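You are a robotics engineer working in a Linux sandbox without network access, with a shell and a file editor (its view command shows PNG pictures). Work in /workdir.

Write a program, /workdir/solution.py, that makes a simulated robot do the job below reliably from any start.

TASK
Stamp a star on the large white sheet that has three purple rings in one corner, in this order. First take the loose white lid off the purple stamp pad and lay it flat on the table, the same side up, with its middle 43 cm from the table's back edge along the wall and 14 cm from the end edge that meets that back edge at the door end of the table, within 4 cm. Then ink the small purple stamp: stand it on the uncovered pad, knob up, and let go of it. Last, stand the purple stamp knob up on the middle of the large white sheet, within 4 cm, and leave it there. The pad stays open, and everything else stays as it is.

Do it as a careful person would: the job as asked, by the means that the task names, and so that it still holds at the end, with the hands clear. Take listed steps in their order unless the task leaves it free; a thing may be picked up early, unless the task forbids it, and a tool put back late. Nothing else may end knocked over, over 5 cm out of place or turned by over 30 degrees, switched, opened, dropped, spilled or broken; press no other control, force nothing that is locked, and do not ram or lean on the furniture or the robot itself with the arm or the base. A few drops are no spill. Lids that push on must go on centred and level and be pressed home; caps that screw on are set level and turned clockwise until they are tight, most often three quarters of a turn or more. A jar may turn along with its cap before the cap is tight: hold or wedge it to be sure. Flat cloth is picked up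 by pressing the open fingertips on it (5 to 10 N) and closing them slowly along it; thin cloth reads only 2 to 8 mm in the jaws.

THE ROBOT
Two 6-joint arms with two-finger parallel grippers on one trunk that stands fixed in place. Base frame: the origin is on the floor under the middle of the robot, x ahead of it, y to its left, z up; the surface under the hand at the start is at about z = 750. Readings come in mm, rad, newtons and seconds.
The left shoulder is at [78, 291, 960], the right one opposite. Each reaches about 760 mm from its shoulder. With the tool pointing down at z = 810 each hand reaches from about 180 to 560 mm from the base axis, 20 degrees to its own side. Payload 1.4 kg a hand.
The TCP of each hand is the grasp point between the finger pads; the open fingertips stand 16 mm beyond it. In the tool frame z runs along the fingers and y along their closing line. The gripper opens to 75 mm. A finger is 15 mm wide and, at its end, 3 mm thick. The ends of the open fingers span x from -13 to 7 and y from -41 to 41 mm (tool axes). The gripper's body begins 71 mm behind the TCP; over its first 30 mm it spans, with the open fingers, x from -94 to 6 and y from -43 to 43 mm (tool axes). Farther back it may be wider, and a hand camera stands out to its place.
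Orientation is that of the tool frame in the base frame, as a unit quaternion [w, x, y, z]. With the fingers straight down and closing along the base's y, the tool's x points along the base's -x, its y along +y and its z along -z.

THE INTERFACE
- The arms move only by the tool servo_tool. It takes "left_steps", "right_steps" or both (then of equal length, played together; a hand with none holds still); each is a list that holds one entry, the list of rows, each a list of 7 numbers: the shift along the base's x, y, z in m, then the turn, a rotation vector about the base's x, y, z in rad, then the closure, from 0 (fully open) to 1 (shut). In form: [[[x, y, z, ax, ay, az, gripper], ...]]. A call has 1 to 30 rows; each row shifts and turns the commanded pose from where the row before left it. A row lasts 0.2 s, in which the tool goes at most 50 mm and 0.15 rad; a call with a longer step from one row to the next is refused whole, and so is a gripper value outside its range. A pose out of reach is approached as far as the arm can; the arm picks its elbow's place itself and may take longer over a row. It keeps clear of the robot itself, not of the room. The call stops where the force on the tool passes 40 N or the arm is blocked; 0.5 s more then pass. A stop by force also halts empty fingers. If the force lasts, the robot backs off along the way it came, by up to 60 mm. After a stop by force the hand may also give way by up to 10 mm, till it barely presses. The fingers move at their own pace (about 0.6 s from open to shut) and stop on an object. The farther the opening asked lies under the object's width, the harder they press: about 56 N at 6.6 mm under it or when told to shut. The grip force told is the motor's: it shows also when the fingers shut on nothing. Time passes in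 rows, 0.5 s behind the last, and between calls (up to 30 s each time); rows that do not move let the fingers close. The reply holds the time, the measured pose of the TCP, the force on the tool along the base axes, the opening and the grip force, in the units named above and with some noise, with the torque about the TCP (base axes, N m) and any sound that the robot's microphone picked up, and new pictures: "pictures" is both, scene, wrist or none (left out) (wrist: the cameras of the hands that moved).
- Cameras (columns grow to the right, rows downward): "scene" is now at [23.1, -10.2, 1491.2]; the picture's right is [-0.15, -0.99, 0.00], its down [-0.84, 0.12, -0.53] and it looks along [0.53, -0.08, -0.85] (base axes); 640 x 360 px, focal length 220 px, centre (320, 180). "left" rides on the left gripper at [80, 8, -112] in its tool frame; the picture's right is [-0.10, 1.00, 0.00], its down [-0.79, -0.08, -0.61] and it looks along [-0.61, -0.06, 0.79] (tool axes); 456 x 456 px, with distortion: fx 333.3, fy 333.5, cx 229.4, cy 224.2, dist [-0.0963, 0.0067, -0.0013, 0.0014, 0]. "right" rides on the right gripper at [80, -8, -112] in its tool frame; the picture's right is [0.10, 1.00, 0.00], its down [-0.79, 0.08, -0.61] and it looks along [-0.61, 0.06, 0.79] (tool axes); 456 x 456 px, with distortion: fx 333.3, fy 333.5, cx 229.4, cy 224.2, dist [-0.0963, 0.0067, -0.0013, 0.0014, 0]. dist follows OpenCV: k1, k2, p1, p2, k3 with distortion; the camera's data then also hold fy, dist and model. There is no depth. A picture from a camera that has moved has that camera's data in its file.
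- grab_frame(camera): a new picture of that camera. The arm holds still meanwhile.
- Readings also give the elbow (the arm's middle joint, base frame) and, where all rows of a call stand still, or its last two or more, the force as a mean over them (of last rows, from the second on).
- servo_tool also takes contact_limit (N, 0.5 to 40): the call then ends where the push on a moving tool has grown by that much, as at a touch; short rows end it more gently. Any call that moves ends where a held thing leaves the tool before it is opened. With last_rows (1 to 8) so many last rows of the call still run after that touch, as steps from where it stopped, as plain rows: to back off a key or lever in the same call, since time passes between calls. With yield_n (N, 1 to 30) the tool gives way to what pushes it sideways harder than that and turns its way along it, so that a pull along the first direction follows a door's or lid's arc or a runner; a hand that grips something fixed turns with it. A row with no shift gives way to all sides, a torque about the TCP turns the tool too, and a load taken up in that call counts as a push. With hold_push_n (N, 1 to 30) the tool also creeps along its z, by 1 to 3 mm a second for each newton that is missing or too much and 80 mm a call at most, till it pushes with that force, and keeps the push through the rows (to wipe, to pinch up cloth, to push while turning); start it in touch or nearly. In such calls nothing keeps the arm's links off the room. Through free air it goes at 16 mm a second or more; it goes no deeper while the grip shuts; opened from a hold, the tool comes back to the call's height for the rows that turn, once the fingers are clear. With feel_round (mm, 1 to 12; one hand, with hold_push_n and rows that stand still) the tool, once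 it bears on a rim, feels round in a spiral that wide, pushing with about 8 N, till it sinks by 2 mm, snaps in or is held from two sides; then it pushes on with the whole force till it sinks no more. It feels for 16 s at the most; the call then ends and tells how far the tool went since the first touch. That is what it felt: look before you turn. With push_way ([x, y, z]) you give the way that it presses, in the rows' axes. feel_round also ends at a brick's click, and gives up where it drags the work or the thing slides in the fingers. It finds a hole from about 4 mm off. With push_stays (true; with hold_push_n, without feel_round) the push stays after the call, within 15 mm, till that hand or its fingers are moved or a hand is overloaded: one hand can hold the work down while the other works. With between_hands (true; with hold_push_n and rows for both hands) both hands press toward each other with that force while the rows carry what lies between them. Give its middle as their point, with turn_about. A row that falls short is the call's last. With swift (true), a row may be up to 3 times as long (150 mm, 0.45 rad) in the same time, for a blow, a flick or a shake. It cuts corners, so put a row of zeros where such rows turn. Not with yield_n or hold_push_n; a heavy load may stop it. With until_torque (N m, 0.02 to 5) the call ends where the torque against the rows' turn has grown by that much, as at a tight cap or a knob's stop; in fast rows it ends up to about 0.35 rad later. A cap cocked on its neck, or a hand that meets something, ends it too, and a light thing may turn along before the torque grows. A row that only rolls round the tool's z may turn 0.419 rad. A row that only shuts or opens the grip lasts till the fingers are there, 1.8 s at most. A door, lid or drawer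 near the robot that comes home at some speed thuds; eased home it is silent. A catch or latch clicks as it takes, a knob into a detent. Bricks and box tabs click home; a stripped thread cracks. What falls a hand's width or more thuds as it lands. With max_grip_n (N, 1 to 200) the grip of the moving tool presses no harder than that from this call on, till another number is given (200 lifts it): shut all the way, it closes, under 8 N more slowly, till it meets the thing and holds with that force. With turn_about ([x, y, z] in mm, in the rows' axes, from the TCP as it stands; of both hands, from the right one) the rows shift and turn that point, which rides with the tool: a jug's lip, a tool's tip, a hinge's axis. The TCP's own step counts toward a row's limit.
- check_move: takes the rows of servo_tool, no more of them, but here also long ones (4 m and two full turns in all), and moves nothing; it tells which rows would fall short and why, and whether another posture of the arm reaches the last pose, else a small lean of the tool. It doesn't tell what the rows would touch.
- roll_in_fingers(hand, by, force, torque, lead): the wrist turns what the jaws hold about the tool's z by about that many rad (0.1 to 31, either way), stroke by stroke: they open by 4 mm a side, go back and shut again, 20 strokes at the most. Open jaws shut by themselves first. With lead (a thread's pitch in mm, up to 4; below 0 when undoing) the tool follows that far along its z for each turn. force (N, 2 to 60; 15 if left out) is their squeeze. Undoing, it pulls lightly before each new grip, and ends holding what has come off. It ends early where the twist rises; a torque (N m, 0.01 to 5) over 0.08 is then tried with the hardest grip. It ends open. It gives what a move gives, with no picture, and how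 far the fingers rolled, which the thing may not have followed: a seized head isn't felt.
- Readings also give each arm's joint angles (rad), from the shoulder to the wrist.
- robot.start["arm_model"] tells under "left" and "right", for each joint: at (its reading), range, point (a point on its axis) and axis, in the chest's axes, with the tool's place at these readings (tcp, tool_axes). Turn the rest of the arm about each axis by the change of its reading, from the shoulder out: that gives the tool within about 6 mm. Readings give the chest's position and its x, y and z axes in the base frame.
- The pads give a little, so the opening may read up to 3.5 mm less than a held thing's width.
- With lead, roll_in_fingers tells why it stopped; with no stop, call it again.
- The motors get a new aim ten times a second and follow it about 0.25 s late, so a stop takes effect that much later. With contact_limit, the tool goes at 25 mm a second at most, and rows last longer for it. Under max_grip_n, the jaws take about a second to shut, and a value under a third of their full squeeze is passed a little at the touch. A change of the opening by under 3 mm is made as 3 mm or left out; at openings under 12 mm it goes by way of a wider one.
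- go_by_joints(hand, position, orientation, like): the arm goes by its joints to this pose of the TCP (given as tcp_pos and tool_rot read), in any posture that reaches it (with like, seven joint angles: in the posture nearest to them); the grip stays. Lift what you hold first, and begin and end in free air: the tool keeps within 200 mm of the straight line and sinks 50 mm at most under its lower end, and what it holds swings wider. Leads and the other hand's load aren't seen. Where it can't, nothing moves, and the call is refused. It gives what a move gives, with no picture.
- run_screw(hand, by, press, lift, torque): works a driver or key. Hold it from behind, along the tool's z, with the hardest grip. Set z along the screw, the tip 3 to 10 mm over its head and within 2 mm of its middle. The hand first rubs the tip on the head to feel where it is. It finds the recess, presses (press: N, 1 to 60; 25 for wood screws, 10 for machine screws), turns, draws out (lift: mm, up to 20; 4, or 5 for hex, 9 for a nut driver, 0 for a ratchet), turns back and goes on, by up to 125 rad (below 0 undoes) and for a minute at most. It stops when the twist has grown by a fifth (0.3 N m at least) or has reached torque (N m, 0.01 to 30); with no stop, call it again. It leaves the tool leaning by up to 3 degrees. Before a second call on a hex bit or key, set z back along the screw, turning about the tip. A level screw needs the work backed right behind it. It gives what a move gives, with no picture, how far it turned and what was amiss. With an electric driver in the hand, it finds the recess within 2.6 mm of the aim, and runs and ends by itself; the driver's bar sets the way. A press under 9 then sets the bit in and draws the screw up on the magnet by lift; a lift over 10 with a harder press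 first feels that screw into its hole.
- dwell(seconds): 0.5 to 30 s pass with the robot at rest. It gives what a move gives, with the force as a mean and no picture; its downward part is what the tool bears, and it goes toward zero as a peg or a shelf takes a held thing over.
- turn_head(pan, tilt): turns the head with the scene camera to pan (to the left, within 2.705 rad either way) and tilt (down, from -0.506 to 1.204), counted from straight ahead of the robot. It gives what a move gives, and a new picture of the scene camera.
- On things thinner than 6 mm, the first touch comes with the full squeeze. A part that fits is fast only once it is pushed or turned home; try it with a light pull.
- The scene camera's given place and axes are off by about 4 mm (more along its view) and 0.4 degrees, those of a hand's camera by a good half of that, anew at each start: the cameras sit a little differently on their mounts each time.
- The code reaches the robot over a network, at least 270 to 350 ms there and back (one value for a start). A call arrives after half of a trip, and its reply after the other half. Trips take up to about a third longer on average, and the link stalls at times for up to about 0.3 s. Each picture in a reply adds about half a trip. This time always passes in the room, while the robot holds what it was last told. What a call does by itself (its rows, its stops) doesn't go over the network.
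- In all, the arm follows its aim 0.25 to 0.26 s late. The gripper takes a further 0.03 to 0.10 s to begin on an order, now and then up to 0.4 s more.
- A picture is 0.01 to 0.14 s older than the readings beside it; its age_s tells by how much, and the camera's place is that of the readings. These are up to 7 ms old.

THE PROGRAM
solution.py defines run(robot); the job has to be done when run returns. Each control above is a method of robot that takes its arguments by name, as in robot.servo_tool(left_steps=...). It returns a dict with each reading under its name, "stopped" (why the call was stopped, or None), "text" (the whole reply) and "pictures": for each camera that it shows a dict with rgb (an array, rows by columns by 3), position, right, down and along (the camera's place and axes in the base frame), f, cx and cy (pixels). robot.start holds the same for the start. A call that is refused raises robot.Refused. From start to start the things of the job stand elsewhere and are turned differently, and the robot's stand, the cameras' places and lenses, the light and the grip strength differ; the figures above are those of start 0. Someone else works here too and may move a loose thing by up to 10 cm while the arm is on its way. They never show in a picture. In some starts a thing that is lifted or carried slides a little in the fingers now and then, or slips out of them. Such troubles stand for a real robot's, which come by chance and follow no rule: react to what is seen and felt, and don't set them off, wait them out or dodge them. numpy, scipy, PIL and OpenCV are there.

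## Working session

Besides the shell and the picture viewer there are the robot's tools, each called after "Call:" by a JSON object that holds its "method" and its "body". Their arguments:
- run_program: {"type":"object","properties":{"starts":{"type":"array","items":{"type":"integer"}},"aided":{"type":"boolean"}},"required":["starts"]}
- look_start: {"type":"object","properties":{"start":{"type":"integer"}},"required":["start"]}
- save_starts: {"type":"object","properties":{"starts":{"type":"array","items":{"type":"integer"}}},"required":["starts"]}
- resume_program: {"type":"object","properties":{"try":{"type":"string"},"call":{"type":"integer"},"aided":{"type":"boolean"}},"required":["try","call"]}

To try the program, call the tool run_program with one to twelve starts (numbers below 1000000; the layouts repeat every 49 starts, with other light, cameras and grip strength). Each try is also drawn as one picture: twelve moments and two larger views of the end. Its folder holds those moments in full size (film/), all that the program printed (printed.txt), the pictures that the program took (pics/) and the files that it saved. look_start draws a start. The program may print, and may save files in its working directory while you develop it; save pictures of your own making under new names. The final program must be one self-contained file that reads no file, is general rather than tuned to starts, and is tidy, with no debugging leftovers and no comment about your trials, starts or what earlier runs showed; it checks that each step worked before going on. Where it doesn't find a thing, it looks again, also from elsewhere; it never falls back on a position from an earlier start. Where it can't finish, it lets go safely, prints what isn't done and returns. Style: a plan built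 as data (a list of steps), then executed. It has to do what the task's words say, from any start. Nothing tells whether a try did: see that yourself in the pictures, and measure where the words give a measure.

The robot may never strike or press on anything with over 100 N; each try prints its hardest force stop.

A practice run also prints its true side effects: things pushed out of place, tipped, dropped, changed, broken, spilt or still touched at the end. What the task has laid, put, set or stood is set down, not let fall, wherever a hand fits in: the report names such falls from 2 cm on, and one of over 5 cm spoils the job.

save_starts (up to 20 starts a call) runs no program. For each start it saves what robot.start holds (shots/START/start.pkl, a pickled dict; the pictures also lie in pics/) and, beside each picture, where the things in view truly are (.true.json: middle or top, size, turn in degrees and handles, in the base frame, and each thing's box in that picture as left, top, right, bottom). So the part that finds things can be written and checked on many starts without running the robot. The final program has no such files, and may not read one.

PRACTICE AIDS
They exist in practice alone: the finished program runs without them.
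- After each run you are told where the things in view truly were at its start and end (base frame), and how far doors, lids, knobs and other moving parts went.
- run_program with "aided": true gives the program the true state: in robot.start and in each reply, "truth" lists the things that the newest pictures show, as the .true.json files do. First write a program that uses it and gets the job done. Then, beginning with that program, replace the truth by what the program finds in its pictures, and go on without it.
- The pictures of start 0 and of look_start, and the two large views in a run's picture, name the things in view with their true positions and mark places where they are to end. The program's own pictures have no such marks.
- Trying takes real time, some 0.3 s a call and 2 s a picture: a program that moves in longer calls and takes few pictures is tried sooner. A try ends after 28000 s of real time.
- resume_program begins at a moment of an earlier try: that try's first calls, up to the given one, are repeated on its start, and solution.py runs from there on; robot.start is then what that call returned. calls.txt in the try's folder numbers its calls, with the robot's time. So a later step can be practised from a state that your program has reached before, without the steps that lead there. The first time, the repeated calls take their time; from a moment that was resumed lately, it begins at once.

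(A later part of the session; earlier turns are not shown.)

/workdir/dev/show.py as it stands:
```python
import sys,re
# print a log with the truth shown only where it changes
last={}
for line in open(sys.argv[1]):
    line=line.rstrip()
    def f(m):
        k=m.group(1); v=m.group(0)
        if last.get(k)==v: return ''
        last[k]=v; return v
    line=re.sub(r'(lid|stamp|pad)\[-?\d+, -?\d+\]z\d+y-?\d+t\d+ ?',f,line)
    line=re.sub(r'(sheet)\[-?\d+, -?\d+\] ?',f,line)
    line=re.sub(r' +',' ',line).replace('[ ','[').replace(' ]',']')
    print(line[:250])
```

```bash
cd /workdir && sed -i 's/if .tilt. in t and t\[.name.\] != .sun stamp.)/if "tilt" in t and t["name"] in ("star stamp", "stamp pad", "stamp pad lid"))/; s/if .own_corners. in t)/if t["name"] == "stamped sheet")/' dev/wrap.py && grep -n "_tr(reply)" -A1 dev/wrap.py | cut -c1-500; sed -i 's/pad\[1089, -389\]z750y-41t0//; s/sheet\[976, -544\]//' runs/013_*/printed.txt; python3 dev/show.py runs/013_start11/printed.txt | sed -n '1,150p' | cut -c1-200
```

```text
8:def _tr(reply):
9-    return ' '.join(f"{t['name'].split()[-1]}{[int(v) for v in t['centre'][:2]]}z{t['foot_top_z'][0]:.0f}y{t['yaw']:.0f}t{t['tilt']}" for t in reply.get('truth', []) if "tilt" in t and t["name"] in ("star stamp", "stamp pad", "stamp pad lid")) + ''.join(f" sheet{[int(v) for v in t['centre'][:2]]}" for t in reply.get('truth', []) if t["name"] == "stamped sheet")
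 #1 t4.3 l d[-60.8 359. -2.8] at[229.6 521.4 1001.2] F[-1.1 -2. -1.2] w75.0 g0.2 el1.54 cam1112 lid[638, 119]z752y-19t0 stamp[593, -70]z750y138t0 pad[638, 121]z750y-19t0 sheet[716, -119]
 #2 t8.6 r d[-85.6 -411.6 33.5] at[230.2 -519. 1001.7] F[-2.2 4.6 -3.1] w75.0 g0.0 el1.54 cam1113 
SURVEY #4 sheet[722.5 -115.9 750.]y44.9t0 lid[645.3 125.7 752.3]y-19.0t0 stamp[596.3 -67.4 750.]y0.0t0 pad[645.3 125.7 750.]y-19.0t0 goal [399.5 204.5 750.] | 
== inspect left None
 #5 t16.5 l d[291.5 -359.8 -131.1] at[518.9 161.5 872.1] F[-7. 2.7 -0.5] w75.0 g0.0 el1.51 cam935 
LOOK #6 l err[-2.4 1.8 2.1 -1.8 3.3 4.5] tcp[523.4 163.6 868.9] sh0.93 lid[642.3 119.6 752.3]y-18.1t0q0.98 | 
== orient_lid left None
LOOK #7 l err[-2.3 1.9 2.1 -2. 3.7 4.3] tcp[523.5 164. 869.2] sh0.93 lid[640.5 114. 752.3]y162.2t0q0.78 | 
LOOK #8 l err[-2.3 1.8 2.1 -2.1 3.6 4.8] tcp[523.7 163.8 868.8] sh0.92 lid[642.4 119.7 752.3]y-18.2t0q0.98 | 
== approach left None
 #9 t21.4 l d[75.8 -34.2 -51.4] at[597.5 128.5 824.3] F[-9.6 3.6 -0.1] w75.0 g0.1 el1.11 cam880 
LOOK #10 l err[-2.8 1.4 2.2 -0.6 3.4 4.8] tcp[600.9 131.3 820.3] sh1.00 lid[641.8 119.6 752.3]y-18.1t0q0.97 | 
 #11 t24.6 l d[-2.3 2.8 -28.8] at[596.9 128.8 797.7] F[-2.1 0.9 1.7] w75.0 g0.1 el1.13 cam855 
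 #12 t26.6 l d[-0.5 0.1 7.9] at[592.9 129.3 793.1] F[3.7 -1.6 -0.8] w75.0 g0.0 el1.15 cam852 
LOOK #13 l err[-2.6 1.5 2.4 0.5 1.4 4.9] tcp[595. 130.2 788.5] sh1.00 lid[641.2 119.8 752.3]y-18.2t0q0.97 | 
 #14 t29.6 l d[-2. 4.2 -29.7] at[593.2 130.6 775.8] F[0.4 0. 1.9] w75.0 g0.1 el1.18 cam834 
LOOK #15 l err[-2.4 1.5 2.4 0.4 1.1 3.9] tcp[594.8 131.3 772.1] sh1.00 lid[641. 120. 752.3]y-18.2t0q0.98 | 
== take left 28
 #16 t33.5 l d[0. 0. 0.] at[594.8 131.5 775.2] F[-2.6 0.6 1.6] w64.2 g13.4 el1.18 cam833 lid[640, 119]z752y-18t0 pad[640, 120]z750y-19t0 
 #17 t36.0 l d[3.5 -1.1 31.8] at[590.2 133.2 786.2] F[-0. -0.2 -2.8] w64.2 g13.6 el1.16 cam847 lid[634, 121]z760y-18t1 pad[635, 121]z750y-18t0 
 #18 t38.2 l d[5.4 -1.9 9.] at[597.2 130.8 798.2] F[5.5 -2.1 -2.3] w64.2 g13.4 el1.14 cam855 lid[642, 118]z773y-18t1 
 #19 t40.1 l d[-2.4 0.7 -3.3] at[595.3 131.6 796.3] F[8.5 -2.6 -1.5] w64.2 g13.0 el1.16 cam854 lid[640, 120]z772y-18t0 
== check_pad_stayed left 28
LOOK #20 l err[-2.7 1.7 2.1 0.2 1.1 5.8] tcp[598.1 132.1 791.2] sh1.00 pad[640.5 120.4 750.]y-17.8t0q0.94 lid[644.4 119.5 772.]y-17.0t0q0.88 | 
== carry left 28
 #21 t43.8 l d[-58.3 26.3 1.2] at[537.1 157.7 800.4] F[6. -2. -1.6] w64.2 g13.7 el1.60 cam858 lid[580, 140]z776y-24t0 
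 #22 t46.6 l d[-58. 26.5 -0.9] at[481.1 184.3 800.4] F[4.9 -1.7 -2.] w64.2 g13.3 el1.93 cam857 lid[522, 162]z776y-31t1 
 #23 t49.3 l d[-60.8 27.1 -2.2] at[420.2 211. 799.3] F[4.9 -1.6 -2.1] w64.2 g13.5 el2.21 cam857 lid[459, 184]z775y-38t1 
 #24 t52.0 l d[-58.2 26.2 -0.8] at[363.9 237.6 801.1] F[3. -0.8 -1.8] w64.2 g13.3 el2.45 cam857 lid[399, 207]z777y-45t2 
== set_down left 28
 #25 t54.6 l d[-4.9 -0.2 -23.1] at[360.7 238. 781.7] F[0.1 0.6 2.8] w64.2 g13.8 el2.49 cam838 lid[397, 209]z758y-44t2 
 #26 t56.4 l d[-2. 0.2 -3.5] at[358.2 238.3 777.8] F[-0.3 0.6 2.5] w64.2 g13.3 el2.50 cam834 lid[395, 209]z754y-44t2 
 #27 t58.2 l d[2. -0.2 -1.6] at[357.1 238.3 775.3] F[-1.4 1.2 1.9] w64.2 g13.3 el2.50 cam832 lid[393, 209]z752y-44t2 
 #28 t59.9 l d[-0.3 0. -2.5] at[358.7 238.4 773.6] F[-0.4 0.7 2.5] w64.2 g13.8 el2.50 cam830 lid[395, 209]z750y-44t2 
 #29 t61.6 l d[0.8 -0.1 -2.1] at[361.4 238. 773.4] F[-1.2 0.4 3.7] w64.2 g13.8 el2.50 cam829 lid[398, 209]z750y-44t1 
 over -1.1
 #30 t64.0 l d[0. 0. 0.] at[361. 238.5 772.9] F[-0.2 0.5 2.4] w75.0 g0.1 el2.50 cam828 lid[398, 209]z750y-44t0 
 #31 t66.7 l d[5.4 -0.6 39.4] at[361.1 238.5 803.8] F[0.9 0.2 -2.9] w75.0 g0.0 el2.47 cam859 
 #32 t69.5 l d[-27.3 6.4 59.] at[334.5 243.9 863.1] F[0.9 -0.9 -2.5] w75.0 g0.0 el2.44 cam920 
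== inspect left 28
 #33 t72.1 l d[-9.1 -20.1 5.5] at[327.2 224.8 870.4] F[1.3 0.9 -2.] w75.0 g0.0 el2.45 cam932 
LOOK #34 l err[-1.7 1.9 2.3 -4.1 9.2 5.3] tcp[335.5 231.9 867.2] sh1.00 lid[406.2 210.5 750.]y-44.1t0q0.97 | 
 #35 t77.3 l d[-91.1 286.6 137.4] at[236.6 509.2 1010.3] F[-2.3 -3.9 -2.4] w75.0 g0.0 el1.56 cam1118 
SURVEY #36 sheet[722.5 -115.9 750.]y44.9t0 lid[400.3 214.5 750.]y-43.6t0 pad[641.4 126.8 750.]y-18.9t0 stamp[596.4 -67.2 750.]y0.0t0 goal [399.5 204.5 750.] | 
== inspect left None
 #37 t84.3 l d[274.9 -523.2 -139.] at[512.9 -10.1 874.9] F[-6.9 5.2 -1.] w52.0 g0.2 el1.08 cam933 
LOOK #38 l err[-2.5 2.2 2.4 -1.4 11.3 5.7] tcp[522.1 -2.8 869.9] sh1.00 stamp[600. -67.6 750.]y-0.4t0q0.93 | 
== approach left None
 #39 t88.2 l d[74. -62. -44.9] at[585.5 -71.8 830.6] F[-10.7 7.6 0.9] w52.0 g0.1 el0.94 cam850 
LOOK #40 l err[-2.1 2.4 2.5 3.4 12.2 7.1] tcp[594.4 -63.7 822.6] sh1.00 stamp[600.7 -67.5 750.]y-5.5t0q0.91 | 
 #41 t91.3 l d[0.4 1.3 -25.8] at[588.4 -73.2 811.1] F[-0.9 1.1 1.6] w52.0 g0.1 el0.94 cam830 
LOOK #42 l err[-1.9 2.5 2.7 3.6 13.1 6.4] tcp[597.3 -63.9 803.4] sh1.00 stamp[601.4 -67.1 750.]y-21.9t0q0.96 | 
 #43 t94.5 l d[-0.3 0.1 -23.8] at[588.6 -73.7 785.7] F[1.3 -0.9 1.9] w52.0 g0.0 el0.96 cam805 
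== take left 44
 #44 t98.6 l d[0. 0. 0.] at[587.4 -73. 783.3] F[-2.7 2.2 1.1] w12.3 g21.5 el0.96 cam803 
 #45 t101.2 l d[4. -2.8 35.7] at[587.3 -72.4 797.4] F[-2.2 1.5 -2.3] w12.3 g20.8 el0.93 cam818 stamp[592, -70]z763y138t1 
 #46 t103.4 l d[0.1 -0.6 7.9] at[589. -73.9 809.3] F[8.6 -5.3 -2.] w12.3 g20.6 el0.94 cam828 stamp[594, -71]z775y138t0 
 #47 t105.3 l d[-1.6 0.9 -4.] at[587.1 -72.5 804.9] F[8.5 -5.7 -1.6] w12.3 g21.4 el0.96 cam824 stamp[592, -70]z770y138t0 
== carry left 44
 #48 t108.1 l d[8.7 65.8 -0.3] at[593.3 -10.1 804.5] F[6.3 -4.4 -2.2] w12.3 g21.2 el1.23 cam823 stamp[597, -10]z771y144t0 
 #49 t110.9 l d[8.7 64.3 1.7] at[603.4 54.1 807.3] F[6.2 -3.4 -2.] w12.3 g20.8 el1.38 cam826 stamp[607, 54]z774y149t0 
 #50 t113.6 l d[6.6 63.9 -1.8] at[610.1 117.6 806.4] F[4. -1.3 -1.4] w12.3 g20.7 el1.50 cam826 stamp[614, 116]z774y155t0 
== aim_at_pad left 44
LOOK #51 l err[-1.6 2.1 2.4 4. 13.1 6.] tcp[615.2 129.4 798.7] pad[642.1 132.8 750.]y-17.6t0q0.96 stamp[623.1 126.5 773.6]y-21.9t1q0.78 | 
== set_down left 44
 #52 t116.5 l d[-0.5 7. -4.1] at[608.8 124. 803.] F[5.9 -2.2 -2.] w12.3 g21.1 el1.51 cam823 stamp[612, 123]z771y155t0 
 #53 t118.2 l d[-1.1 0.4 -10.1] at[609.4 124.6 802.1] F[-0.4 -0.3 0.7] w12.3 g21.2 el1.52 cam821 stamp[613, 123]z770y155t0 
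 #54 t120.0 l d[1.8 -0.6 -0.6] at[611.2 124.2 803.] F[-1.9 0.1 1.4] w12.3 g21.3 el1.52 cam820 stamp[615, 123]z771y155t1 
 #55 t121.8 l d[0.6 -0.2 -1.5] at[613.6 123.5 804.7] F[0.5 -0.7 1.7] w12.3 g21.2 el1.52 cam821 stamp[618, 122]z773y155t2 
 #56 t123.5 l d[1.1 -0.3 -1.2] at[614.2 123.5 804.3] F[-1.9 -0.1 1.6] w12.3 g21.2 el1.52 cam819 stamp[619, 122]z773y155t2 
 #57 t125.3 l d[1.2 -0.4 -1.] at[615.2 123. 803.] F[-1.3 0.4 2.4] w12.2 g21.0 el1.52 cam818 stamp[620, 122]z771y155t2 
 #58 t127.1 l d[-0.1 0. -2.6] at[616.2 122.8 801.8] F[-0.7 -0.5 2.3] w12.2 g21.7 el1.52 cam816 stamp[621, 121]z770y155t2 
 #59 t128.8 l d[1.3 -0.4 -0.9] at[616.9 122.2 800.6] F[-2. 0.2 2.3] w12.2 g21.1 el1.53 cam813 stamp[622, 121]z769y155t3 
 #60 t130.6 l d[1.6 -0.5 -0.7] at[617.8 122.6 798.] F[-3.1 0.5 2.3] w12.2 g21.2 el1.53 cam811 stamp[622, 121]z766y155t3 
 #61 t132.3 l d[-0.1 0. -3.5] at[618.7 122.3 795.2] F[-1.3 0.3 2.] w12.2 g21.7 el1.53 cam807 stamp[623, 121]z763y155t3 
 #62 t134.1 l d[0.3 -0.1 -3.5] at[619.6 121.9 793.6] F[-2.9 0.4 2.5] w12.2 g21.3 el1.53 cam805 stamp[625, 120]z762y155t3 pad[636, 121]z750y-18t0 
 #63 t135.8 l d[1.4 -0.4 -1.] at[621.9 121.4 793.9] F[-1.8 0.2 2.7] w12.2 g21.1 el1.53 cam804 stamp[627, 120]z761y155t4 
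 over -1.3
 #64 t138.2 l d[0. 0. 0.] at[621.8 121.2 793.7] F[-0.8 0. 2.] w52.2 g0.0 el1.53 cam803 stamp[628, 119]z762y155t0 
 #65 t140.4 l d[4.8 -1.5 27.9] at[620.5 121.9 800.5] F[1. -0.9 -3.1] w52.2 g0.0 el1.53 cam811 
 #66 t143.2 l d[-26.2 7.7 63.4] at[600. 127.8 871.6] F[6.2 -1.5 -1.4] w52.2 g0.1 el1.60 cam881 
== inspect left 44
 #67 t145.9 l d[-64.5 -26.8 14.8] at[534.4 105. 895.1] F[-5.2 2.5 -0.7] w52.2 g0.1 el1.31 cam953 
LOOK #68 l err[-2.1 1.9 2.4 -3.1 8. 7.] tcp[542.8 110.3 890.2] sh1.00 stamp[634.6 120.6 762.5]y1.0t0q0.98 pad[643.6 121.8 750.]y-17.7t0q0.94 | 
 #69 t151.5 l d[-298.1 410.2 120.4] at[236.8 511.6 1011.3] F[-1.7 -3.1 -2.7] w75.0 g0.1 el1.54 cam1119 
SURVEY #70 sheet[722.2 -115.7 750.]y44.8t0 lid[400.3 214.5 750.]y-43.6t0 pad[642.6 126.8 750.]y-18.5t0 stamp[628.5 124.1 762.5]y0.0t0 goal [399.5 204.5 750.] | 
== inspect right None
 #71 t158.7 r d[311.8 519. -124.9] at[543.5 -3.5 882.] F[-9.3 -6.2 -1.6] w52.0 g0.0 el0.74 cam945 
LOOK #72 r err[-0. 1.5 6.1 -2.6 -5.3 2.7] tcp[549.3 -6.2 880.8] sh1.00 stamp[635.2 123.9 762.5]y0.2t0q1.00 pad[644. 126.2 750.]y-18.5t0q1.00 | 
== approach right None
 #73 t163.0 r d[78.7 124.2 -49.4] at[622.3 119.1 833.5] F[-6.9 -5.5 1.4] w52.0 g0.1 el0.67 cam827 
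LOOK #74 r err[0.6 2.5 5.4 5.6 -3.5 4.9] tcp[625.8 116.5 826.5] sh0.83 stamp[632.6 126.4 762.5]y-13.3t0q0.84 pad[640.4 127.5 750.]y-18.6t0q0.99 | 
 #75 t166.1 r d[-1.3 3.7 -18.7] at[621.5 124.2 815.3] F[-5.2 -4.3 1.8] w52.0 g0.0 el0.69 cam807 
LOOK #76 r err[0.8 2.4 5.4 6.5 -6.3 4.6] tcp[626.3 119.2 807.9] sh0.58 stamp[634.5 125. 762.5]y-5.8t0q0.72 pad[642.3 126.3 750.]y-18.6t0q0.96 | 
 #77 t169.2 r d[0.6 -0.8 -23.1] at[621. 124.6 793.5] F[-3.6 -2.9 1.9] w52.0 g0.0 el0.69 cam785 
 #78 t171.2 r d[4.7 2.3 20.] at[623.8 126.4 800.4] F[0.5 0.5 -0.9] w52.0 g0.2 el0.68 cam790 
== take right 56
 #79 t175.4 r d[0. 0. 0.] at[623.5 128.2 803.7] F[-2.1 -1.6 0.] w12.0 g21.8 el0.67 cam793 stamp[625, 122]z763y153t5 
 #80 t177.6 r d[0.1 0.1 9.9] at[622.8 127.1 803.5] F[-0. -0.1 -1.8] w12.0 g22.0 el0.67 cam794 stamp[623, 121]z762y153t4 
 #81 t179.8 r d[0.3 0.8 8.7] at[621.5 126.3 807.1] F[2.1 1.5 -2.9] w12.0 g22.1 el0.68 cam798 stamp[622, 120]z765y153t4 
 #82 t181.9 r d[3.2 2.8 8.2] at[624.8 128.4 816.6] F[-2.7 -2.1 -1.2] w12.0 g21.9 el0.66 cam805 stamp[626, 123]z775y153t5 
== carry right 56
 #83 t184.7 r d[23.9 -61.5 -0.5] at[648.4 70.8 820.3] F[9.3 6.4 -2.2] w12.0 g22.2 el0.87 cam808 stamp[648, 68]z779y147t5 
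 #84 t187.5 r d[22. -61.4 -2.] at[670.6 10.3 818.4] F[6.3 3.7 -1.9] w11.5 g24.4 el0.97 cam808 stamp[669, 8]z778y139t1 
 #85 t190.2 r d[22.8 -60.8 -0.9] at[693.9 -51.3 818.1] F[0.1 0.3 -2.] w11.5 g23.8 el1.00 cam809 stamp[693, -53]z779y134t1 
 #86 t193.0 r d[20. -60.6 -13.3] at[716.6 -109.3 823.4] F[-6.7 -1.3 0.7] w11.5 g23.8 el0.96 cam815 stamp[716, -110]z785y128t1 
== aim_at_sheet right 56
HEADFIT {'sheet': np.float64(0.7241379310344828)} sheet[721.4 -114.7 750.]y44.7t0 | 
LOOK #88 r err[-0.7 1.1 5.7 3.5 -0.1 5.4] tcp[719.4 -108.9 817.6] sh0.98 stamp[727. -105.8 784.5]y-7.9t4q0.82 | 
 sheet sheet[721.4 -114.7 750.]y44.7t0
== set_down right 56
 #89 t197.1 r d[-5. -8.9 -29.5] at[713.1 -118.5 794.6] F[-2.8 -0.6 1.8] w11.5 g23.6 el0.97 cam790 stamp[712, -120]z757y127t1 
 #90 t198.8 r d[1.4 0.4 -1.] at[713.2 -118.9 790.9] F[-10.2 -2.4 2.] w11.5 g23.9 el0.97 cam787 stamp[712, -121]z753y127t2 
 #91 t200.6 r d[-0.9 -0.3 -5.6] at[713.9 -118.8 789.4] F[-1.7 -0.5 2.] w11.5 g24.5 el0.97 cam785 stamp[713, -121]z751y127t2 
 #92 t202.3 r d[0.9 0.2 -1.2] at[714.5 -119. 787.8] F[-9.2 -2.5 2.4] w11.5 g24.7 el0.96 cam783 stamp[714, -121]z750y127t2 sheet[719, -96]
 #93 t204.1 r d[-0.3 -0.1 -3.2] at[715.6 -118.9 787.9] F[-4.2 -0.8 2.5] w11.5 g23.7 el0.96 cam783 stamp[715, -120]z750y127t1 sheet[722, -64]
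 over -1.3
 #94 t206.5 r d[0. 0. 0.] at[715.2 -119.2 785.9] F[-4.4 -1.1 2.2] w51.6 g0.0 el0.96 cam781 stamp[715, -121]z750y129t0 sheet[722, -48]
 #95 t208.9 r d[2.7 0.8 33.4] at[714.1 -120. 797.9] F[3.8 1.5 -2.1] w51.6 g0.1 el0.96 cam794 
 #96 t211.7 r d[-25.2 -7. 64.4] at[692.5 -126.7 865.7] F[8.1 2.6 -1.5] w51.6 g0.0 el1.12 cam862 
== inspect right 56
 #97 t214.7 r d[-92.6 -22.1 8.1] at[599.5 -150.5 887.3] F[-10. -3. -0.9] w51.6 g0.0 el0.87 cam948 
LOOK #98 r err[-0.2 -0.6 5.9 1. -1.6 -6.7] tcp[596.2 -153.1 892.8] sh0.01 stamp[731.9 -116. 750.]y0.6t0q1.00 | 
Trouble at 'stand the stamp on the sheet': the sheet is not where it was seen
 #99 t217.7 r d[0. 0. 0.] at[599.5 -150.5 887.3] F[-7.5 -2.1 -1.] w51.6 g0.1 el0.87 cam948 
 #100 t222.6 r d[-366. -372.9 115.1] at[232.8 -521.6 996.4] F[-2.6 4. -2.4] w74.5 g0.1 el1.53 cam1109 
SURVEY #102 sheet[727.6 -44.9 750.]y42.0t0 lid[400.2 214.6 750.]y-43.6t0 pad[641.5 126.6 750.]y-19.0t0 stamp[718. -116. 750.]y0.0t0 goal [399.5 204.5 750.] | 
== inspect right None
 #103 t231.1 r d[367.4 389.4 -136.1] at[600.9 -136.7 864.] F[-9.9 -3.7 -1.] w51.6 g0.1 el0.81 cam928 
LOOK #104 r err[-0.5 1. 6. -2. -3.3 3.7] tcp[605.3 -138.6 861.8] sh1.00 stamp[720.7 -117.8 750.]y-9.3t0q1.00 | 
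== approach right None
 #105 t235.2 r d[110.3 15. -30.1] at[710.3 -116.4 836.8] F[-1.2 0.3 0.8] w51.6 g0.1 el0.97 cam833 
 #106 t237.2 r d[-1.9 -1.1 -10.8] at[707.9 -117.5 826.4] F[-2.5 -0.2 1.8] w51.6 g0.0 el0.96 cam825 
LOOK #107 r err[-0.2 1.6 5.6 3.4 2.2 0.1] tcp[705.5 -116.3 823.3] sh1.00 stamp[720.7 -116.3 750.]y-12.4t0q1.00 | 
 #108 t240.6 r d[8.9 -1.7 -22.6] at[715.1 -121. 800.7] F[-11.3 -3. 2.4] w51.6 g0.0 el0.91 cam800 
LOOK #109 r err[-0. 1.5 5.6 4.8 2. -0.8] tcp[711.3 -120.4 797.1] sh0.96 stamp[721.7 -115.4 750.]y-13.8t0q0.89 | 
 #110 t243.8 r d[3.8 3.2 -17.5] at[719.9 -117.9 783.1] F[-9.4 -2.1 2.1] w51.6 g0.1 el0.88 cam779 
== take right 54
 #111 t248.0 r d[0. 0. 0.] at[720.8 -117.6 784.3] F[-7.2 -1.6 1.6] w11.5 g23.8 el0.88 cam780 stamp[715, -121]z750y129t1 
 #112 t250.5 r d[0.9 0.3 30.3] at[718.7 -118.3 795.5] F[5.2 1.8 -2.9] w11.5 g23.2 el0.88 cam793 stamp[712, -122]z760y129t2 sheet[720, -40]
 #113 t252.9 r d[2.1 0.7 10.8] at[720.7 -117.9 808.1] F[5.6 1.9 -2.7] w11.5 g23.4 el0.87 cam804 stamp[714, -121]z773y129t1 
== carry right 54
 #114 t255.7 r d[-24.1 62.3 2.4] at[697.9 -59. 810.1] F[6.4 1.6 -2.3] w11.5 g23.1 el0.92 cam806 stamp[693, -67]z774y134t1 
 #115 t258.4 r d[-26.6 62.7 -2.9] at[671.3 3. 812.3] F[1.2 0.7 -1.1] w11.5 g23.2 el0.92 cam808 stamp[667, -6]z777y139t1 
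 #116 t261.2 r d[-25. 61. -7.2] at[650.2 64.8 818.1] F[-9.5 -6.2 1.1] w11.5 g23.6 el0.79 cam813 stamp[647, 55]z782y145t2 
 #117 t264.0 r d[-28.5 60.4 -11.8] at[622.3 126.7 804.5] F[2.2 1.2 -0.] w11.5 g23.5 el0.47 cam802 stamp[619, 116]z767y150t2 
== aim_at_pad right 54
LOOK #118 r err[0.4 2. 5.1 8.3 2.3 2.] tcp[619. 125.9 796.3] pad[633.1 130.4 750.]y-17.7t0q0.97 stamp[621.7 128.1 767.4]y-13.1t3q0.88 | 
 #119 t266.7 r d[-6.9 4.7 13.] at[612.2 128.1 800.5] F[10.4 7.8 -2.4] w11.4 g23.9 el0.62 cam799 stamp[609, 117]z763y151t2 
LOOK #120 r err[0.3 2.3 5.1 8.9 2.4 2.4] tcp[608.7 127.3 791.7] pad[633.6 130.9 750.]y-17.8t0q0.99 stamp[611.3 129.7 762.9]y-12.6t2q0.88 | 
```

```bash
cd /workdir && python3 dev/show.py runs/013_start2/printed.txt | cut -c1-190 | sed -n '8,215p' | grep -v "^LOOK.*q0.9[0-9] | *$"
```

```text
LOOK #7 l err[-1.7 0.6 1.6 -0.5 0.7 0.4] tcp[485.8 134.5 872.8] sh1.00 lid[602.2 76.5 752.3]y161.9t0q0.78 | 
== approach left None
 #9 t22.1 l d[75.4 -40.4 -55.1] at[561.8 93.4 819.5] F[-8.5 3.8 0.6] w74.9 g0.1 el1.26 cam877 
 #11 t25.4 l d[-3.6 3.1 -28.5] at[557.3 94.7 792.6] F[-6.1 2.9 1.3] w74.9 g0.0 el1.26 cam855 
 #13 t28.6 l d[0.4 1.5 -19.7] at[559.6 95. 774.1] F[-1.2 0.4 1.7] w74.9 g0.2 el1.26 cam836 
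== take left 28
 #15 t32.1 l d[0. 0. 0.] at[559.9 94.7 773.6] F[-1.4 0.3 1.2] w64.6 g8.8 el1.26 cam836 lid[603, 82]z752y-18t0 pad[603, 84]z750y-18t0 
 #16 t34.6 l d[3.7 -1.5 30.3] at[557.5 95.5 786.3] F[1.6 -0.8 -2.5] w64.6 g9.7 el1.25 cam850 lid[601, 84]z763y-18t1 pad[601, 85]z750y-18t0 
 #17 t36.9 l d[2.4 -0.8 7.] at[559.6 95.2 792.5] F[0.2 -0.3 -2.7] w64.6 g8.7 el1.24 cam855 lid[602, 83]z769y-18t0 
== check_pad_stayed left 28
LOOK #18 l err[-1.8 0.1 1.7 1.8 -1.8 2.1] tcp[558.7 93.4 789.9] sh0.81 pad[602.5 82.5 750.]y-17.4t0q0.92 lid[602.9 81.4 770.1]y-17.2t1q0.87 | 
== carry left 28
 #19 t40.5 l d[-58.5 24.4 -0.4] at[504.5 118.8 798.2] F[5.6 -2.8 -1.6] w64.6 g8.5 el1.66 cam860 lid[546, 102]z776y-24t0 
 #20 t43.3 l d[-60. 24.1 -3.] at[444.2 142.3 797.5] F[4.2 -2.5 -1.8] w63.6 g12.9 el2.00 cam859 lid[487, 122]z775y-28t0 
 #21 t46.2 l d[-57.5 23.8 -0.1] at[386.6 166.4 797.5] F[4.1 -1.9 -1.7] w63.1 g9.5 el2.29 cam858 lid[428, 144]z775y-30t1 
 #22 t49.0 l d[-58. 24.1 -0.3] at[329.8 191.2 798.8] F[4. -1.4 -1.6] w62.9 g8.3 el2.54 cam858 lid[368, 165]z772y-36t3 
== set_down left 28
 #23 t51.6 l d[-2.9 0.2 -21.7] at[329.4 190.2 782.4] F[0.4 0.9 2.6] w62.9 g8.5 el2.56 cam842 lid[369, 166]z756y-36t3 
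 #24 t53.6 l d[-1.5 0.9 -3.6] at[326.7 191.6 777.6] F[-0.9 1.1 1.9] w62.9 g9.2 el2.57 cam839 lid[366, 167]z750y-36t4 
 #25 t55.4 l d[-2.1 0.7 -3.6] at[327.2 191.1 776.3] F[0.2 0.4 2.9] w62.9 g8.9 el2.57 cam837 lid[367, 167]z750y-36t3 
 #26 t57.2 l d[-0. 0. -2.3] at[328.5 190.6 774.4] F[-0.8 1. 2.7] w62.9 g8.8 el2.58 cam834 lid[368, 166]z750y-36t2 
 #27 t59.0 l d[1.4 -0.5 -1.8] at[328.2 190.8 771.6] F[-1.4 1.1 2.4] w62.9 g8.6 el2.58 cam832 lid[368, 166]z750y-36t1 
 #28 t60.8 l d[-0.7 0.2 -3.] at[329.3 190.6 771.4] F[-0.8 0.8 4.8] w62.9 g9.1 el2.58 cam831 lid[369, 166]z750y-36t0 
 over -0.4
 #29 t63.2 l d[0. 0. 0.] at[326.9 191.6 768.4] F[-1.4 0.9 2.6] w74.9 g0.0 el2.58 cam829 lid[370, 166]z750y-36t0 
 #30 t66.0 l d[6. -2. 41.5] at[328.2 191. 803.7] F[0.2 0.5 -3.4] w74.9 g0.0 el2.54 cam864 
 #31 t68.8 l d[-24.9 11. 57.8] at[304.6 201.1 860.2] F[0.1 -0.7 -3.3] w74.9 g0.1 el2.52 cam920 
== inspect left 28
 #32 t71.0 l d[8. -18.4 2.3] at[313.5 182.7 866.4] F[-2.5 2.6 -1.4] w74.9 g0.1 el2.41 cam933 
 #34 t76.8 l d[-86.4 338.5 136.7] at[228.9 520.2 1004.] F[-2.3 -4.2 -2.8] w74.9 g0.0 el1.52 cam1115 
SURVEY #35 sheet[684. -154.3 750.]y44.9t0 lid[372.4 165.7 750.]y-35.4t0 pad[604.1 84.6 750.]y-18.2t0 stamp[613.8 -33.9 750.]y0.0t0 goal [360.7 159.2 750.] | 
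== inspect left None
 #36 t83.8 l d[294. -515.1 -135.] at[521.3 8.1 872.1] F[-7.9 5. -1.] w51.8 g0.1 el1.03 cam934 
LOOK #37 l err[-1.8 0.8 1.8 -0.8 3.7 3.4] tcp[525.1 10.1 869.3] sh1.00 stamp[617.6 -34.2 750.]y-0.3t0q1.00 | 
== approach left None
 #38 t87.8 l d[90.1 -40.9 -43.8] at[608.2 -36.5 829.] F[-9.8 5.2 0.2] w51.8 g0.1 el0.86 cam853 
 #40 t91.2 l d[3.2 6.3 -30.8] at[613.5 -33.7 803.8] F[2.2 -1.5 1.6] w51.8 g0.0 el0.89 cam826 
LOOK #41 l err[-1.6 1. 2. 2.9 -0.4 2.5] tcp[612.9 -34.1 800.] sh1.00 stamp[617.1 -35.4 750.]y1.9t0q0.86 | 
 #42 t94.4 l d[-2.6 1.6 -27.1] at[612.3 -30.9 775.8] F[-1.4 0.5 2.4] w51.8 g0.0 el0.91 cam800 
 #43 t96.6 l d[1.9 -2. 13.] at[610.7 -29.7 772.9] F[6.8 -4.2 -1.5] w51.8 g0.0 el0.92 cam797 
 #44 t98.8 l d[1.8 -3.5 11.5] at[613. -31.9 780.5] F[4.4 -2.7 -1.8] w51.8 g0.1 el0.90 cam804 
 #45 t100.8 l d[0.1 -0.3 3.8] at[612.6 -31.9 781.9] F[-0.3 -0. -1.8] w51.8 g0.1 el0.91 cam806 
== take left 44
 #46 t105.0 l d[0. 0. 0.] at[612.3 -32.5 783.4] F[6.2 -3.6 -1.3] w12.2 g21.1 el0.91 cam807 stamp[615, -32]z750y29t1 
 #47 t107.6 l d[0.6 -0.4 24.4] at[612.6 -32.4 804.5] F[0.2 0.2 -2.5] w12.2 g21.0 el0.89 cam828 stamp[615, -32]z771y29t1 
== carry left 44
 #48 t110.5 l d[-11.9 63.6 -2.] at[601.5 28.9 806.5] F[7.2 -4.3 -1.9] w12.2 g20.9 el1.26 cam830 stamp[603, 27]z774y34t1 
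 #49 t113.3 l d[-15.2 59.7 -1.1] at[584.6 88.4 806.6] F[6.4 -2.5 -2.] w12.2 g20.7 el1.56 cam829 stamp[587, 87]z775y39t1 
== aim_at_pad left 44
== set_down left 44
 #51 t116.7 l d[-7.1 -2.1 -14.2] at[583.1 86.7 803.9] F[0.9 -0.2 0.6] w12.0 g22.5 el1.57 cam825 stamp[587, 87]z773y38t1 
 #52 t118.5 l d[1.9 -0.7 -0.6] at[583.1 86.6 803.8] F[-2.6 0.9 1.4] w12.0 g22.6 el1.57 cam825 
 #53 t120.3 l d[0. 0. -2.] at[584. 86.3 804.3] F[-0.6 0.4 1.6] w12.0 g22.2 el1.57 cam825 stamp[588, 86]z773y38t2 
 #54 t122.1 l d[0. 0. -2.] at[584.5 85.7 803.2] F[1.2 -0.2 1.7] w12.0 g22.8 el1.57 cam823 stamp[588, 86]z772y38t2 
 #55 t123.9 l d[-0. 0. -2.] at[584.4 86.1 800.9] F[0.1 0.3 1.6] w12.0 g22.1 el1.57 cam821 stamp[588, 86]z770y38t2 
 #56 t125.7 l d[0.3 -0.1 -1.8] at[585.1 85.9 800.] F[-0.3 0.2 2.3] w12.0 g22.4 el1.57 cam820 stamp[589, 86]z769y38t2 
 #57 t127.5 l d[-0. 0. -2.] at[585.4 85.9 799.] F[0.3 -0.1 2.3] w12.0 g22.6 el1.57 cam819 stamp[589, 86]z768y38t2 
 #58 t129.3 l d[0. -0. -2.] at[585. 85.6 795.8] F[-0.1 0.1 2.7] w12.0 g23.1 el1.57 cam816 stamp[589, 86]z765y38t2 
 #59 t131.1 l d[-0.2 0.1 -3.1] at[585.3 85.6 792.8] F[0. -0.1 2.2] w12.0 g22.2 el1.57 cam813 stamp[589, 86]z762y38t2 
 #60 t132.8 l d[-0.1 0. -3.4] at[586.4 85. 792.4] F[-0.5 0.7 2.8] w12.0 g22.9 el1.58 cam811 stamp[590, 85]z762y38t2 pad[601, 84]z750y-18t0 
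 over -2.3
 #61 t135.6 l d[0. 0. 0.] at[586.6 84.9 792.3] F[0.6 -0.2 2.1] w52.1 g0.0 el1.58 cam811 stamp[591, 85]z762y38t0 pad[602, 84]z750y-18t0 
 #62 t137.8 l d[5.6 -2.2 26.5] at[584.7 85.9 796.7] F[1.6 -0.5 -2.8] w52.1 g0.1 el1.58 cam817 
 #63 t140.6 l d[-25.4 10.3 63.9] at[565.6 94.4 867.7] F[5.7 -2. -1.5] w52.1 g0.1 el1.64 cam886 
== inspect left 44
 #64 t143.2 l d[-59.8 -15.7 14.3] at[505.3 79.8 892.8] F[-3.9 2.5 0.3] w52.1 g0.0 el1.39 cam953 
 #66 t149.1 l d[-274.8 441.6 117.8] at[232.7 519.9 1003.3] F[-2.6 -4.3 -3.] w74.9 g0.0 el1.51 cam1115 
SURVEY #67 sheet[684. -154.3 750.]y44.9t0 lid[372.5 165.6 750.]y-35.4t0 pad[605.5 84.4 750.]y-17.5t0 stamp[590. 84.6 762.5]y0.0t0 goal [360.7 159.2 750.] | 
== inspect right None
 #68 t155.9 r d[270.9 482.6 -126.9] at[500.2 -40. 880.7] F[-7.3 -4.3 -1.2] w52.1 g0.0 el1.28 cam944 
LOOK #69 r err[1.8 -1.6 2.7 -4.9 2.2 -3.6] tcp[501.5 -36.8 886.1] sh1.00 stamp[594.3 85.3 762.5]y0.2t0q0.96 pad[605.9 85.4 750.]y-18.0t0q1.00 | 
== approach right None
 #70 t160.4 r d[90.1 123. -48.4] at[590.8 81.2 833.] F[-9.2 -6.6 0.4] w52.1 g0.1 el0.80 cam853 
 #72 t163.8 r d[1.6 -3.4 -25.3] at[593.6 83.1 810.6] F[1.6 0.9 1.6] w52.1 g0.1 el0.89 cam826 
 #73 t165.7 r d[-0.9 -3.7 1.8] at[592.1 80.7 808.7] F[3.5 2.8 -0.1] w52.1 g0.0 el0.89 cam825 
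 #75 t169.0 r d[0.4 -4.3 -33.9] at[593.1 76.3 780.2] F[-3.7 -1.9 2.4] w52.1 g0.1 el0.90 cam799 
 #76 t171.0 r d[1.7 1.7 12.1] at[593.5 76.2 780.6] F[-0.2 0.5 -1.] w52.1 g0.1 el0.90 cam799 
 #77 t173.0 r d[-0.2 1.4 6.7] at[591.8 75.1 778.8] F[6.1 4.6 -1.9] w52.1 g0.0 el0.93 cam797 
 #78 t175.2 r d[1.8 2.1 8.5] at[592.4 76.6 783.4] F[-2.1 -1.2 -2.1] w52.1 g0.0 el0.92 cam802 
 #79 t177.2 r d[2.5 1.5 5.1] at[594.7 78. 787.9] F[2.9 2.3 -1.8] w52.1 g0.1 el0.91 cam804 
== take right 48
 #80 t181.5 r d[0. 0. 0.] at[596.1 78.5 790.9] F[2.6 1.9 -1.] w12.0 g21.6 el0.91 cam806 stamp[592, 84]z762y37t4 
 #81 t183.7 r d[-0.1 -0.1 9.7] at[595.3 77.9 796.1] F[-0.2 -0.2 -2.8] w12.0 g21.7 el0.90 cam812 stamp[591, 84]z767y37t4 
 #82 t185.7 r d[0.4 0.3 2.5] at[597. 79.1 802.5] F[5.7 4.2 -2.2] w12.0 g20.9 el0.91 cam817 stamp[593, 85]z773y38t4 
== carry right 48
 #83 t188.5 r d[23.6 -60.7 1.6] at[621. 19.6 806.7] F[8.4 4.5 -2.4] w12.0 g21.4 el1.04 cam820 stamp[617, 26]z778y32t4 
 #84 t191.3 r d[19.8 -59.5 -2.1] at[640.7 -41.2 803.7] F[7.7 3.9 -2.] w12.0 g20.9 el1.11 cam819 stamp[638, -35]z776y26t4 
 #85 t194.1 r d[21.2 -59.4 -0.6] at[660.8 -98.7 804.3] F[-3. -1.1 -1.4] w12.0 g20.8 el1.13 cam820 stamp[658, -93]z777y21t4 
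 #86 t196.9 r d[20.2 -59.8 -9.7] at[683.7 -157.8 808.7] F[-10.7 -1.8 1.5] w12.0 g21.8 el1.07 cam824 stamp[682, -152]z782y15t4 
== aim_at_sheet right 48
HEADFIT {'sheet': np.float64(0.8656716417910447)} sheet[683.6 -154. 750.]y45.0t0 | 
LOOK #88 r err[1.6 -1.5 2.6 -3.3 6.1 -6.1] tcp[679.7 -152.6 815.2] sh1.00 stamp[690.8 -147.5 782.2]y-3.3t3q0.84 | 
 sheet sheet[683.6 -154. 750.]y45.0t0
== set_down right 48
 #89 t201.4 r d[-7.1 -7.3 -27.2] at[678.7 -163.4 786.1] F[2.1 0.7 2.] w12.0 g20.7 el1.10 cam804 stamp[677, -158]z759y15t3 
 #90 t203.2 r d[1. 0.2 -1.2] at[677.4 -163.5 780.9] F[-8.3 -1.4 2.1] w12.0 g21.1 el1.10 cam800 stamp[675, -158]z754y15t3 
 #91 t205.0 r d[-0.7 -0.1 -4.4] at[678.9 -163.5 781.] F[-3.1 -0.2 2.] w12.0 g21.2 el1.10 cam799 stamp[677, -158]z754y15t3 
 #92 t206.8 r d[-0. 0. -2.] at[678.8 -163.9 777.9] F[-0.9 0.1 2.2] w12.0 g21.3 el1.10 cam796 stamp[677, -158]z751y15t3 
 #93 t208.6 r d[0.5 0.1 -2.1] at[678.8 -163.9 776.4] F[-5.5 -0.7 2.5] w12.0 g21.2 el1.10 cam795 stamp[677, -158]z750y15t3 sheet[688, -167]
 #94 t210.4 r d[-0. 0. -2.] at[679.7 -163.6 776.] F[-5.1 -0.8 2.9] w12.0 g21.0 el1.10 cam794 stamp[678, -158]z750y15t3 sheet[694, -179]
 over -0.9
 #95 t213.0 r d[0. 0. 0.] at[679.9 -163.9 772.6] F[-6.7 -1. 1.8] w52.1 g0.0 el1.10 cam791 stamp[677, -157]z750y15t0 sheet[700, -190]
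 #96 t215.4 r d[4.7 1. 35.7] at[679.5 -164.1 787.9] F[1.9 1. -2.5] w52.1 g0.0 el1.09 cam807 
 #97 t218.2 r d[-26.2 -6. 61.8] at[657.9 -169.1 856.2] F[7.9 2.2 -1.7] w52.1 g0.1 el1.22 cam874 
== inspect right 48
 #98 t221.0 r d[-97.8 -17.8 3.2] at[558.4 -189.6 858.7] F[6.8 1.5 -0.9] w52.1 g0.2 el1.24 cam928 
LOOK #99 r err[0.2 0.1 0.1 -2.5 9.3 -18.4] tcp[550.8 -182.3 876.6] sh0.17 stamp[681.6 -140.6 750.]y-0.2t0q1.00 | 
Trouble at 'stand the stamp on the sheet': the sheet is not where it was seen
 #100 t224.0 r d[0. 0. 0.] at[558.4 -189.6 858.9] F[5. 0.8 -0.8] w52.1 g0.0 el1.24 cam928 
 #101 t228.8 r d[-336.5 -337.3 123.6] at[221.9 -524.4 988.4] F[-2.6 4.3 -2.4] w74.9 g0.0 el1.61 cam1099 
SURVEY #103 sheet[703.9 -189.2 750.]y44.5t0 lid[373.1 166.2 750.]y-35.5t0 pad[606.3 84.3 750.]y-18.2t0 stamp[678.8 -155.9 750.]y0.0t0 goal [360.7 159.2 750.] | 
== inspect right None
 #104 t237.0 r d[344.4 327.1 -137.9] at[563.4 -201. 855.5] F[-8.6 -2. -0.5] w52.1 g0.1 el1.31 cam920 
LOOK #105 r err[1.3 -1.9 2.5 -3.8 0.1 -2.6] tcp[565.6 -200.5 859.5] sh1.00 stamp[681.7 -156.5 750.]y-7.2t0q1.00 | 
== approach right None
 #106 t241.0 r d[111. 43.6 -35.] at[675.8 -159.6 819.9] F[-9.5 -2.4 1.1] w52.1 g0.1 el1.07 cam840 
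 #108 t244.4 r d[-1.7 0.4 -30.5] at[678.2 -156.9 796.7] F[-2.9 -1. 2.3] w52.1 g0.0 el1.09 cam815 
 #110 t247.5 r d[0.4 -1.3 -22.7] at[678.1 -157.7 774.] F[-3. -0.8 2.4] w52.1 g0.1 el1.10 cam792 
== take right 48
 #111 t252.0 r d[0. 0. 0.] at[676.1 -157.5 770.] F[-3.7 -1.2 1.5] w12.2 g21.1 el1.10 cam790 stamp[677, -155]z750y15t1 
 #112 t254.6 r d[4. 0.9 35.5] at[674.9 -158.2 784.9] F[1. 0.6 -2.7] w12.2 g20.6 el1.10 cam805 stamp[676, -155]z764y16t1 
 #113 t256.8 r d[1.2 0.7 7.1] at[676.7 -157.4 791.6] F[1.8 0.3 -3.3] w12.2 g21.7 el1.08 cam812 stamp[677, -155]z771y16t1 
== carry right 48
 #114 t259.7 r d[-22.8 60.3 0.1] at[656.4 -97.3 796.1] F[3.5 0.7 -1.1] w12.2 g21.3 el1.11 cam816 stamp[657, -94]z775y21t1 
 #115 t262.5 r d[-24.5 58.2 -3.9] at[632.1 -39.4 795.] F[7.4 3.3 -1.3] w12.2 g21.5 el1.13 cam814 stamp[632, -36]z774y27t1 
 #116 t265.3 r d[-24.8 59.3 -10.4] at[610.2 20. 798.1] F[-8.2 -4.9 1.5] w12.2 g21.2 el1.07 cam816 stamp[610, 24]z778y32t2 
 #117 t268.1 r d[-23.5 59.5 -6.1] at[587.2 82.3 792.] F[-8.8 -7.2 1.4] w12.2 g20.9 el0.92 cam811 stamp[587, 87]z771y38t1 
== aim_at_pad right 48
== set_down right 48
 #119 t271.2 r d[1.3 -5. 11.] at[582.1 77.5 784.8] F[7.9 6.1 -2.3] w12.2 g21.0 el0.98 cam804 stamp[580, 85]z763y39t1 
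 #120 t273.4 r d[2.3 -2.3 6.9] at[585.8 74.5 793.2] F[8.2 6.2 -3.2] w12.2 g20.9 el0.98 cam811 stamp[583, 82]z771y38t2 
 #121 t275.2 r d[-3. -2.1 -15.8] at[585.3 74.3 791.] F[1.2 1.5 0.8] w12.2 g21.1 el0.99 cam809 stamp[583, 82]z769y38t2 
 #122 t277.0 r d[1.1 0.8 -1.] at[585.4 74.4 790.8] F[-5.5 -3.9 1.2] w12.2 g21.0 el0.99 cam809 
 #123 t278.8 r d[-0. -0. -2.] at[585.5 74.4 790.4] F[-6.3 -4. 1.7] w12.2 g21.4 el0.99 cam808 
 #124 t280.6 r d[-0. -0. -2.] at[585.9 74.1 790.2] F[-5.5 -3.3 1.8] w12.2 g21.6 el0.99 cam808 stamp[584, 81]z769y38t2 
 over 5.5
 #125 t283.0 r d[0. 0. 0.] at[587.2 75.3 791.6] F[0.1 0.4 1.3] w52.3 g0.0 el0.99 cam808 stamp[584, 82]z762y38t0 
 #126 t285.8 r d[-18.6 -13.3 74.9] at[569.3 61. 850.9] F[7.6 5.4 -1.4] w52.3 g0.2 el1.13 cam868 
== inspect right 48
 #127 t288.6 r d[-58.9 -113.9 18.2] at[508. -53.4 866.5] F[1.8 1.3 -1.5] w52.3 g0.1 el1.23 cam935 
LOOK #128 r err[2.2 -1.2 2.4 -3.7 7.2 -4.6] tcp[505.6 -46.6 872.3] sh0.97 stamp[586.3 83. 762.5]y0.6t0q1.00 pad[604.9 85.8 750.]y-17.9t0q1.00 | 
 #129 t294.7 r d[-284.8 -470.7 127.3] at[225.9 -524.2 1005.1] F[-2.3 3.6 -2.9] w74.9 g0.0 el1.50 cam1117 
SURVEY #130 sheet[703.9 -189.2 750.]y44.5t0 lid[373.1 166.1 750.]y-35.4t0 pad[605.7 84.4 750.]y-18.2t0 stamp[583.9 82.7 762.5]y0.0t0 goal [360.7 159.2 750.] | 
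== inspect right None
 #131 t301.6 r d[279.3 469.9 -133.7] at[503.4 -58.5 874.3] F[-6.9 -3.7 -0.3] w52.1 g0.2 el1.28 cam941 
LOOK #132 r err[2. -1.4 2.6 -4.7 2.6 -4.2] tcp[504.2 -55.2 880.1] sh1.00 stamp[587.6 83.1 762.5]y0.4t0q1.00 pad[606.1 85.8 750.]y-18.1t0q1.00 | 
== approach right None
 #133 t306.2 r d[82.4 137. -42.2] at[585.8 79.4 832.1] F[-10.5 -7.8 0.8] w52.1 g0.0 el0.79 cam856 
 #135 t309.7 r d[1.6 -3.2 -16.9] at[588.7 79.3 818.] F[0. 0.3 1.4] w52.1 g0.0 el0.89 cam837 
 #136 t311.9 r d[-5.1 -3.7 -17.2] at[584.2 76.1 801.9] F[-1.4 -0.4 1.1] w52.1 g0.0 el0.89 cam825 
 #137 t313.9 r d[3.9 2.7 14.6] at[585. 76.7 802.9] F[4.9 3.6 -1.1] w52.1 g0.1 el0.89 cam825 
 #139 t317.1 r d[0.8 -3.7 -27.9] at[587.3 74.8 788.7] F[-7.2 -4.6 2.3] w52.1 g0.1 el0.90 cam811 
== take right 46
 #140 t321.4 r d[0. 0. 0.] at[589.2 74.6 787.4] F[-0.8 -0.4 0.9] w12.0 g22.4 el0.92 cam808 stamp[585, 81]z762y38t3 pad[602, 83]z750y-18t0 
 #141 t323.6 r d[3.7 2.6 25.7] at[588. 74.3 793.1] F[1.3 0.8 -2.4] w12.0 g21.9 el0.89 cam815 stamp[584, 79]z766y38t3 
== carry right 46
 #142 t326.6 r d[28.1 -67. 1.] at[616.9 9.2 798.1] F[6.7 3.8 -2.] w12.0 g22.2 el1.00 cam820 stamp[613, 15]z772y32t3 
 #143 t329.7 r d[26.9 -68.4 -3.1] at[643.4 -58.1 793.9] F[1.8 0.8 -1.5] w12.0 g21.1 el1.07 cam815 stamp[640, -52]z769y26t2 
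 #144 t332.6 r d[28.5 -68.1 2.1] at[673.2 -126.4 803.9] F[-7.3 -1.6 -0.7] w12.0 g20.9 el1.03 cam823 stamp[671, -121]z779y19t2 
 #145 t335.6 r d[26.9 -67.9 -7.] at[702.7 -193.8 806.8] F[-10.6 -1.3 1.3] w12.0 g20.9 el0.87 cam827 stamp[700, -189]z782y13t2 
== aim_at_sheet right 46
HEADFIT {'sheet': np.float64(0.9315068493150684)} sheet[703.7 -189.1 750.]y44.5t0 | 
 sheet sheet[703.7 -189.1 750.]y44.5t0
== set_down right 46
 #148 t340.1 r d[-7. -4.2 -24.3] at[697.1 -196.8 785.6] F[-1.3 0.1 1.6] w12.0 g21.2 el0.90 cam809 stamp[695, -192]z761y13t2 
 #149 t342.1 r d[-1.6 -0.9 -3.2] at[695.8 -198.9 781.5] F[-4.2 -0.7 1.9] w12.0 g22.0 el0.91 cam805 stamp[694, -194]z757y12t1 
 #150 t343.9 r d[1.1 0.2 -1.4] at[695.5 -198.5 778.9] F[-1. -0.1 1.2] w12.0 g21.3 el0.91 cam803 stamp[693, -194]z754y12t2 
 #151 t345.7 r d[-0.4 -0.1 -3.2] at[695.7 -198.7 778.5] F[-1.4 -0.2 1.9] w12.0 g21.8 el0.91 cam802 stamp[694, -194]z754y12t1 
 #152 t347.5 r d[0. 0. -2.] at[695.6 -198.4 776.4] F[-1. -0.1 1.9] w12.0 g21.9 el0.91 cam800 stamp[694, -194]z752y12t2 
 #153 t349.4 r d[0.1 0. -1.9] at[696.1 -198.9 774.5] F[-0.1 -0.2 1.9] w12.0 g21.5 el0.91 cam798 stamp[694, -194]z750y12t1 
 #154 t351.1 r d[-0.2 -0. -2.8] at[697.7 -198.7 773.9] F[-2.4 -0.4 2.7] w12.0 g21.4 el0.91 cam797 stamp[696, -194]z750y12t1 sheet[709, -197]
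 over -1.6
 #155 t353.7 r d[0. 0. 0.] at[697.4 -198.8 772.8] F[0.4 0. 1.6] w52.1 g0.1 el0.92 cam796 stamp[693, -193]z750y13t0 sheet[713, -200]
 #156 t356.1 r d[6. 0.9 38.2] at[695.2 -199.6 784.8] F[0.8 -0.1 -2.3] w52.1 g0.0 el0.89 cam810 
 #157 t358.9 r d[-25.7 -4.3 67.6] at[675.7 -203. 859.4] F[9. 1.9 -0.8] w52.1 g0.1 el1.03 cam882 
== inspect right 46
 #158 t361.6 r d[-97.9 -14.8 0.] at[576.7 -218.2 859.4] F[6.5 1.4 -1.1] w52.1 g0.1 el1.13 cam929 
LOOK #159 r err[2.3 -1.8 4.3 5.3 20.2 -5.3] tcp[565.5 -200. 862.2] sh1.00 stamp[710.1 -184.1 750.]y0.2t0q0.14 | 
LOOK #160 r err[2.3 -1.8 4.3 5.3 20.2 -5.3] tcp[565.5 -200. 862.2] stamp[684.6 -181.9 750.]y-4.7t0q1.00 | 
 #161 t367.8 r d[-356.6 -322.2 134.4] at[221.1 -538.2 1002.7] F[-2.9 4.7 -2.7] w74.9 g0.2 el1.46 cam1116 
SURVEY #162 sheet[716.7 -199.6 750.]y46.7t0 lid[373.1 166.1 750.]y-35.4t0 pad[606.5 84.3 750.]y-17.2t0 stamp[693.5 -192.9 750.]y0.0t0 goal [360.7 159.2 750.] | 
Done.
```

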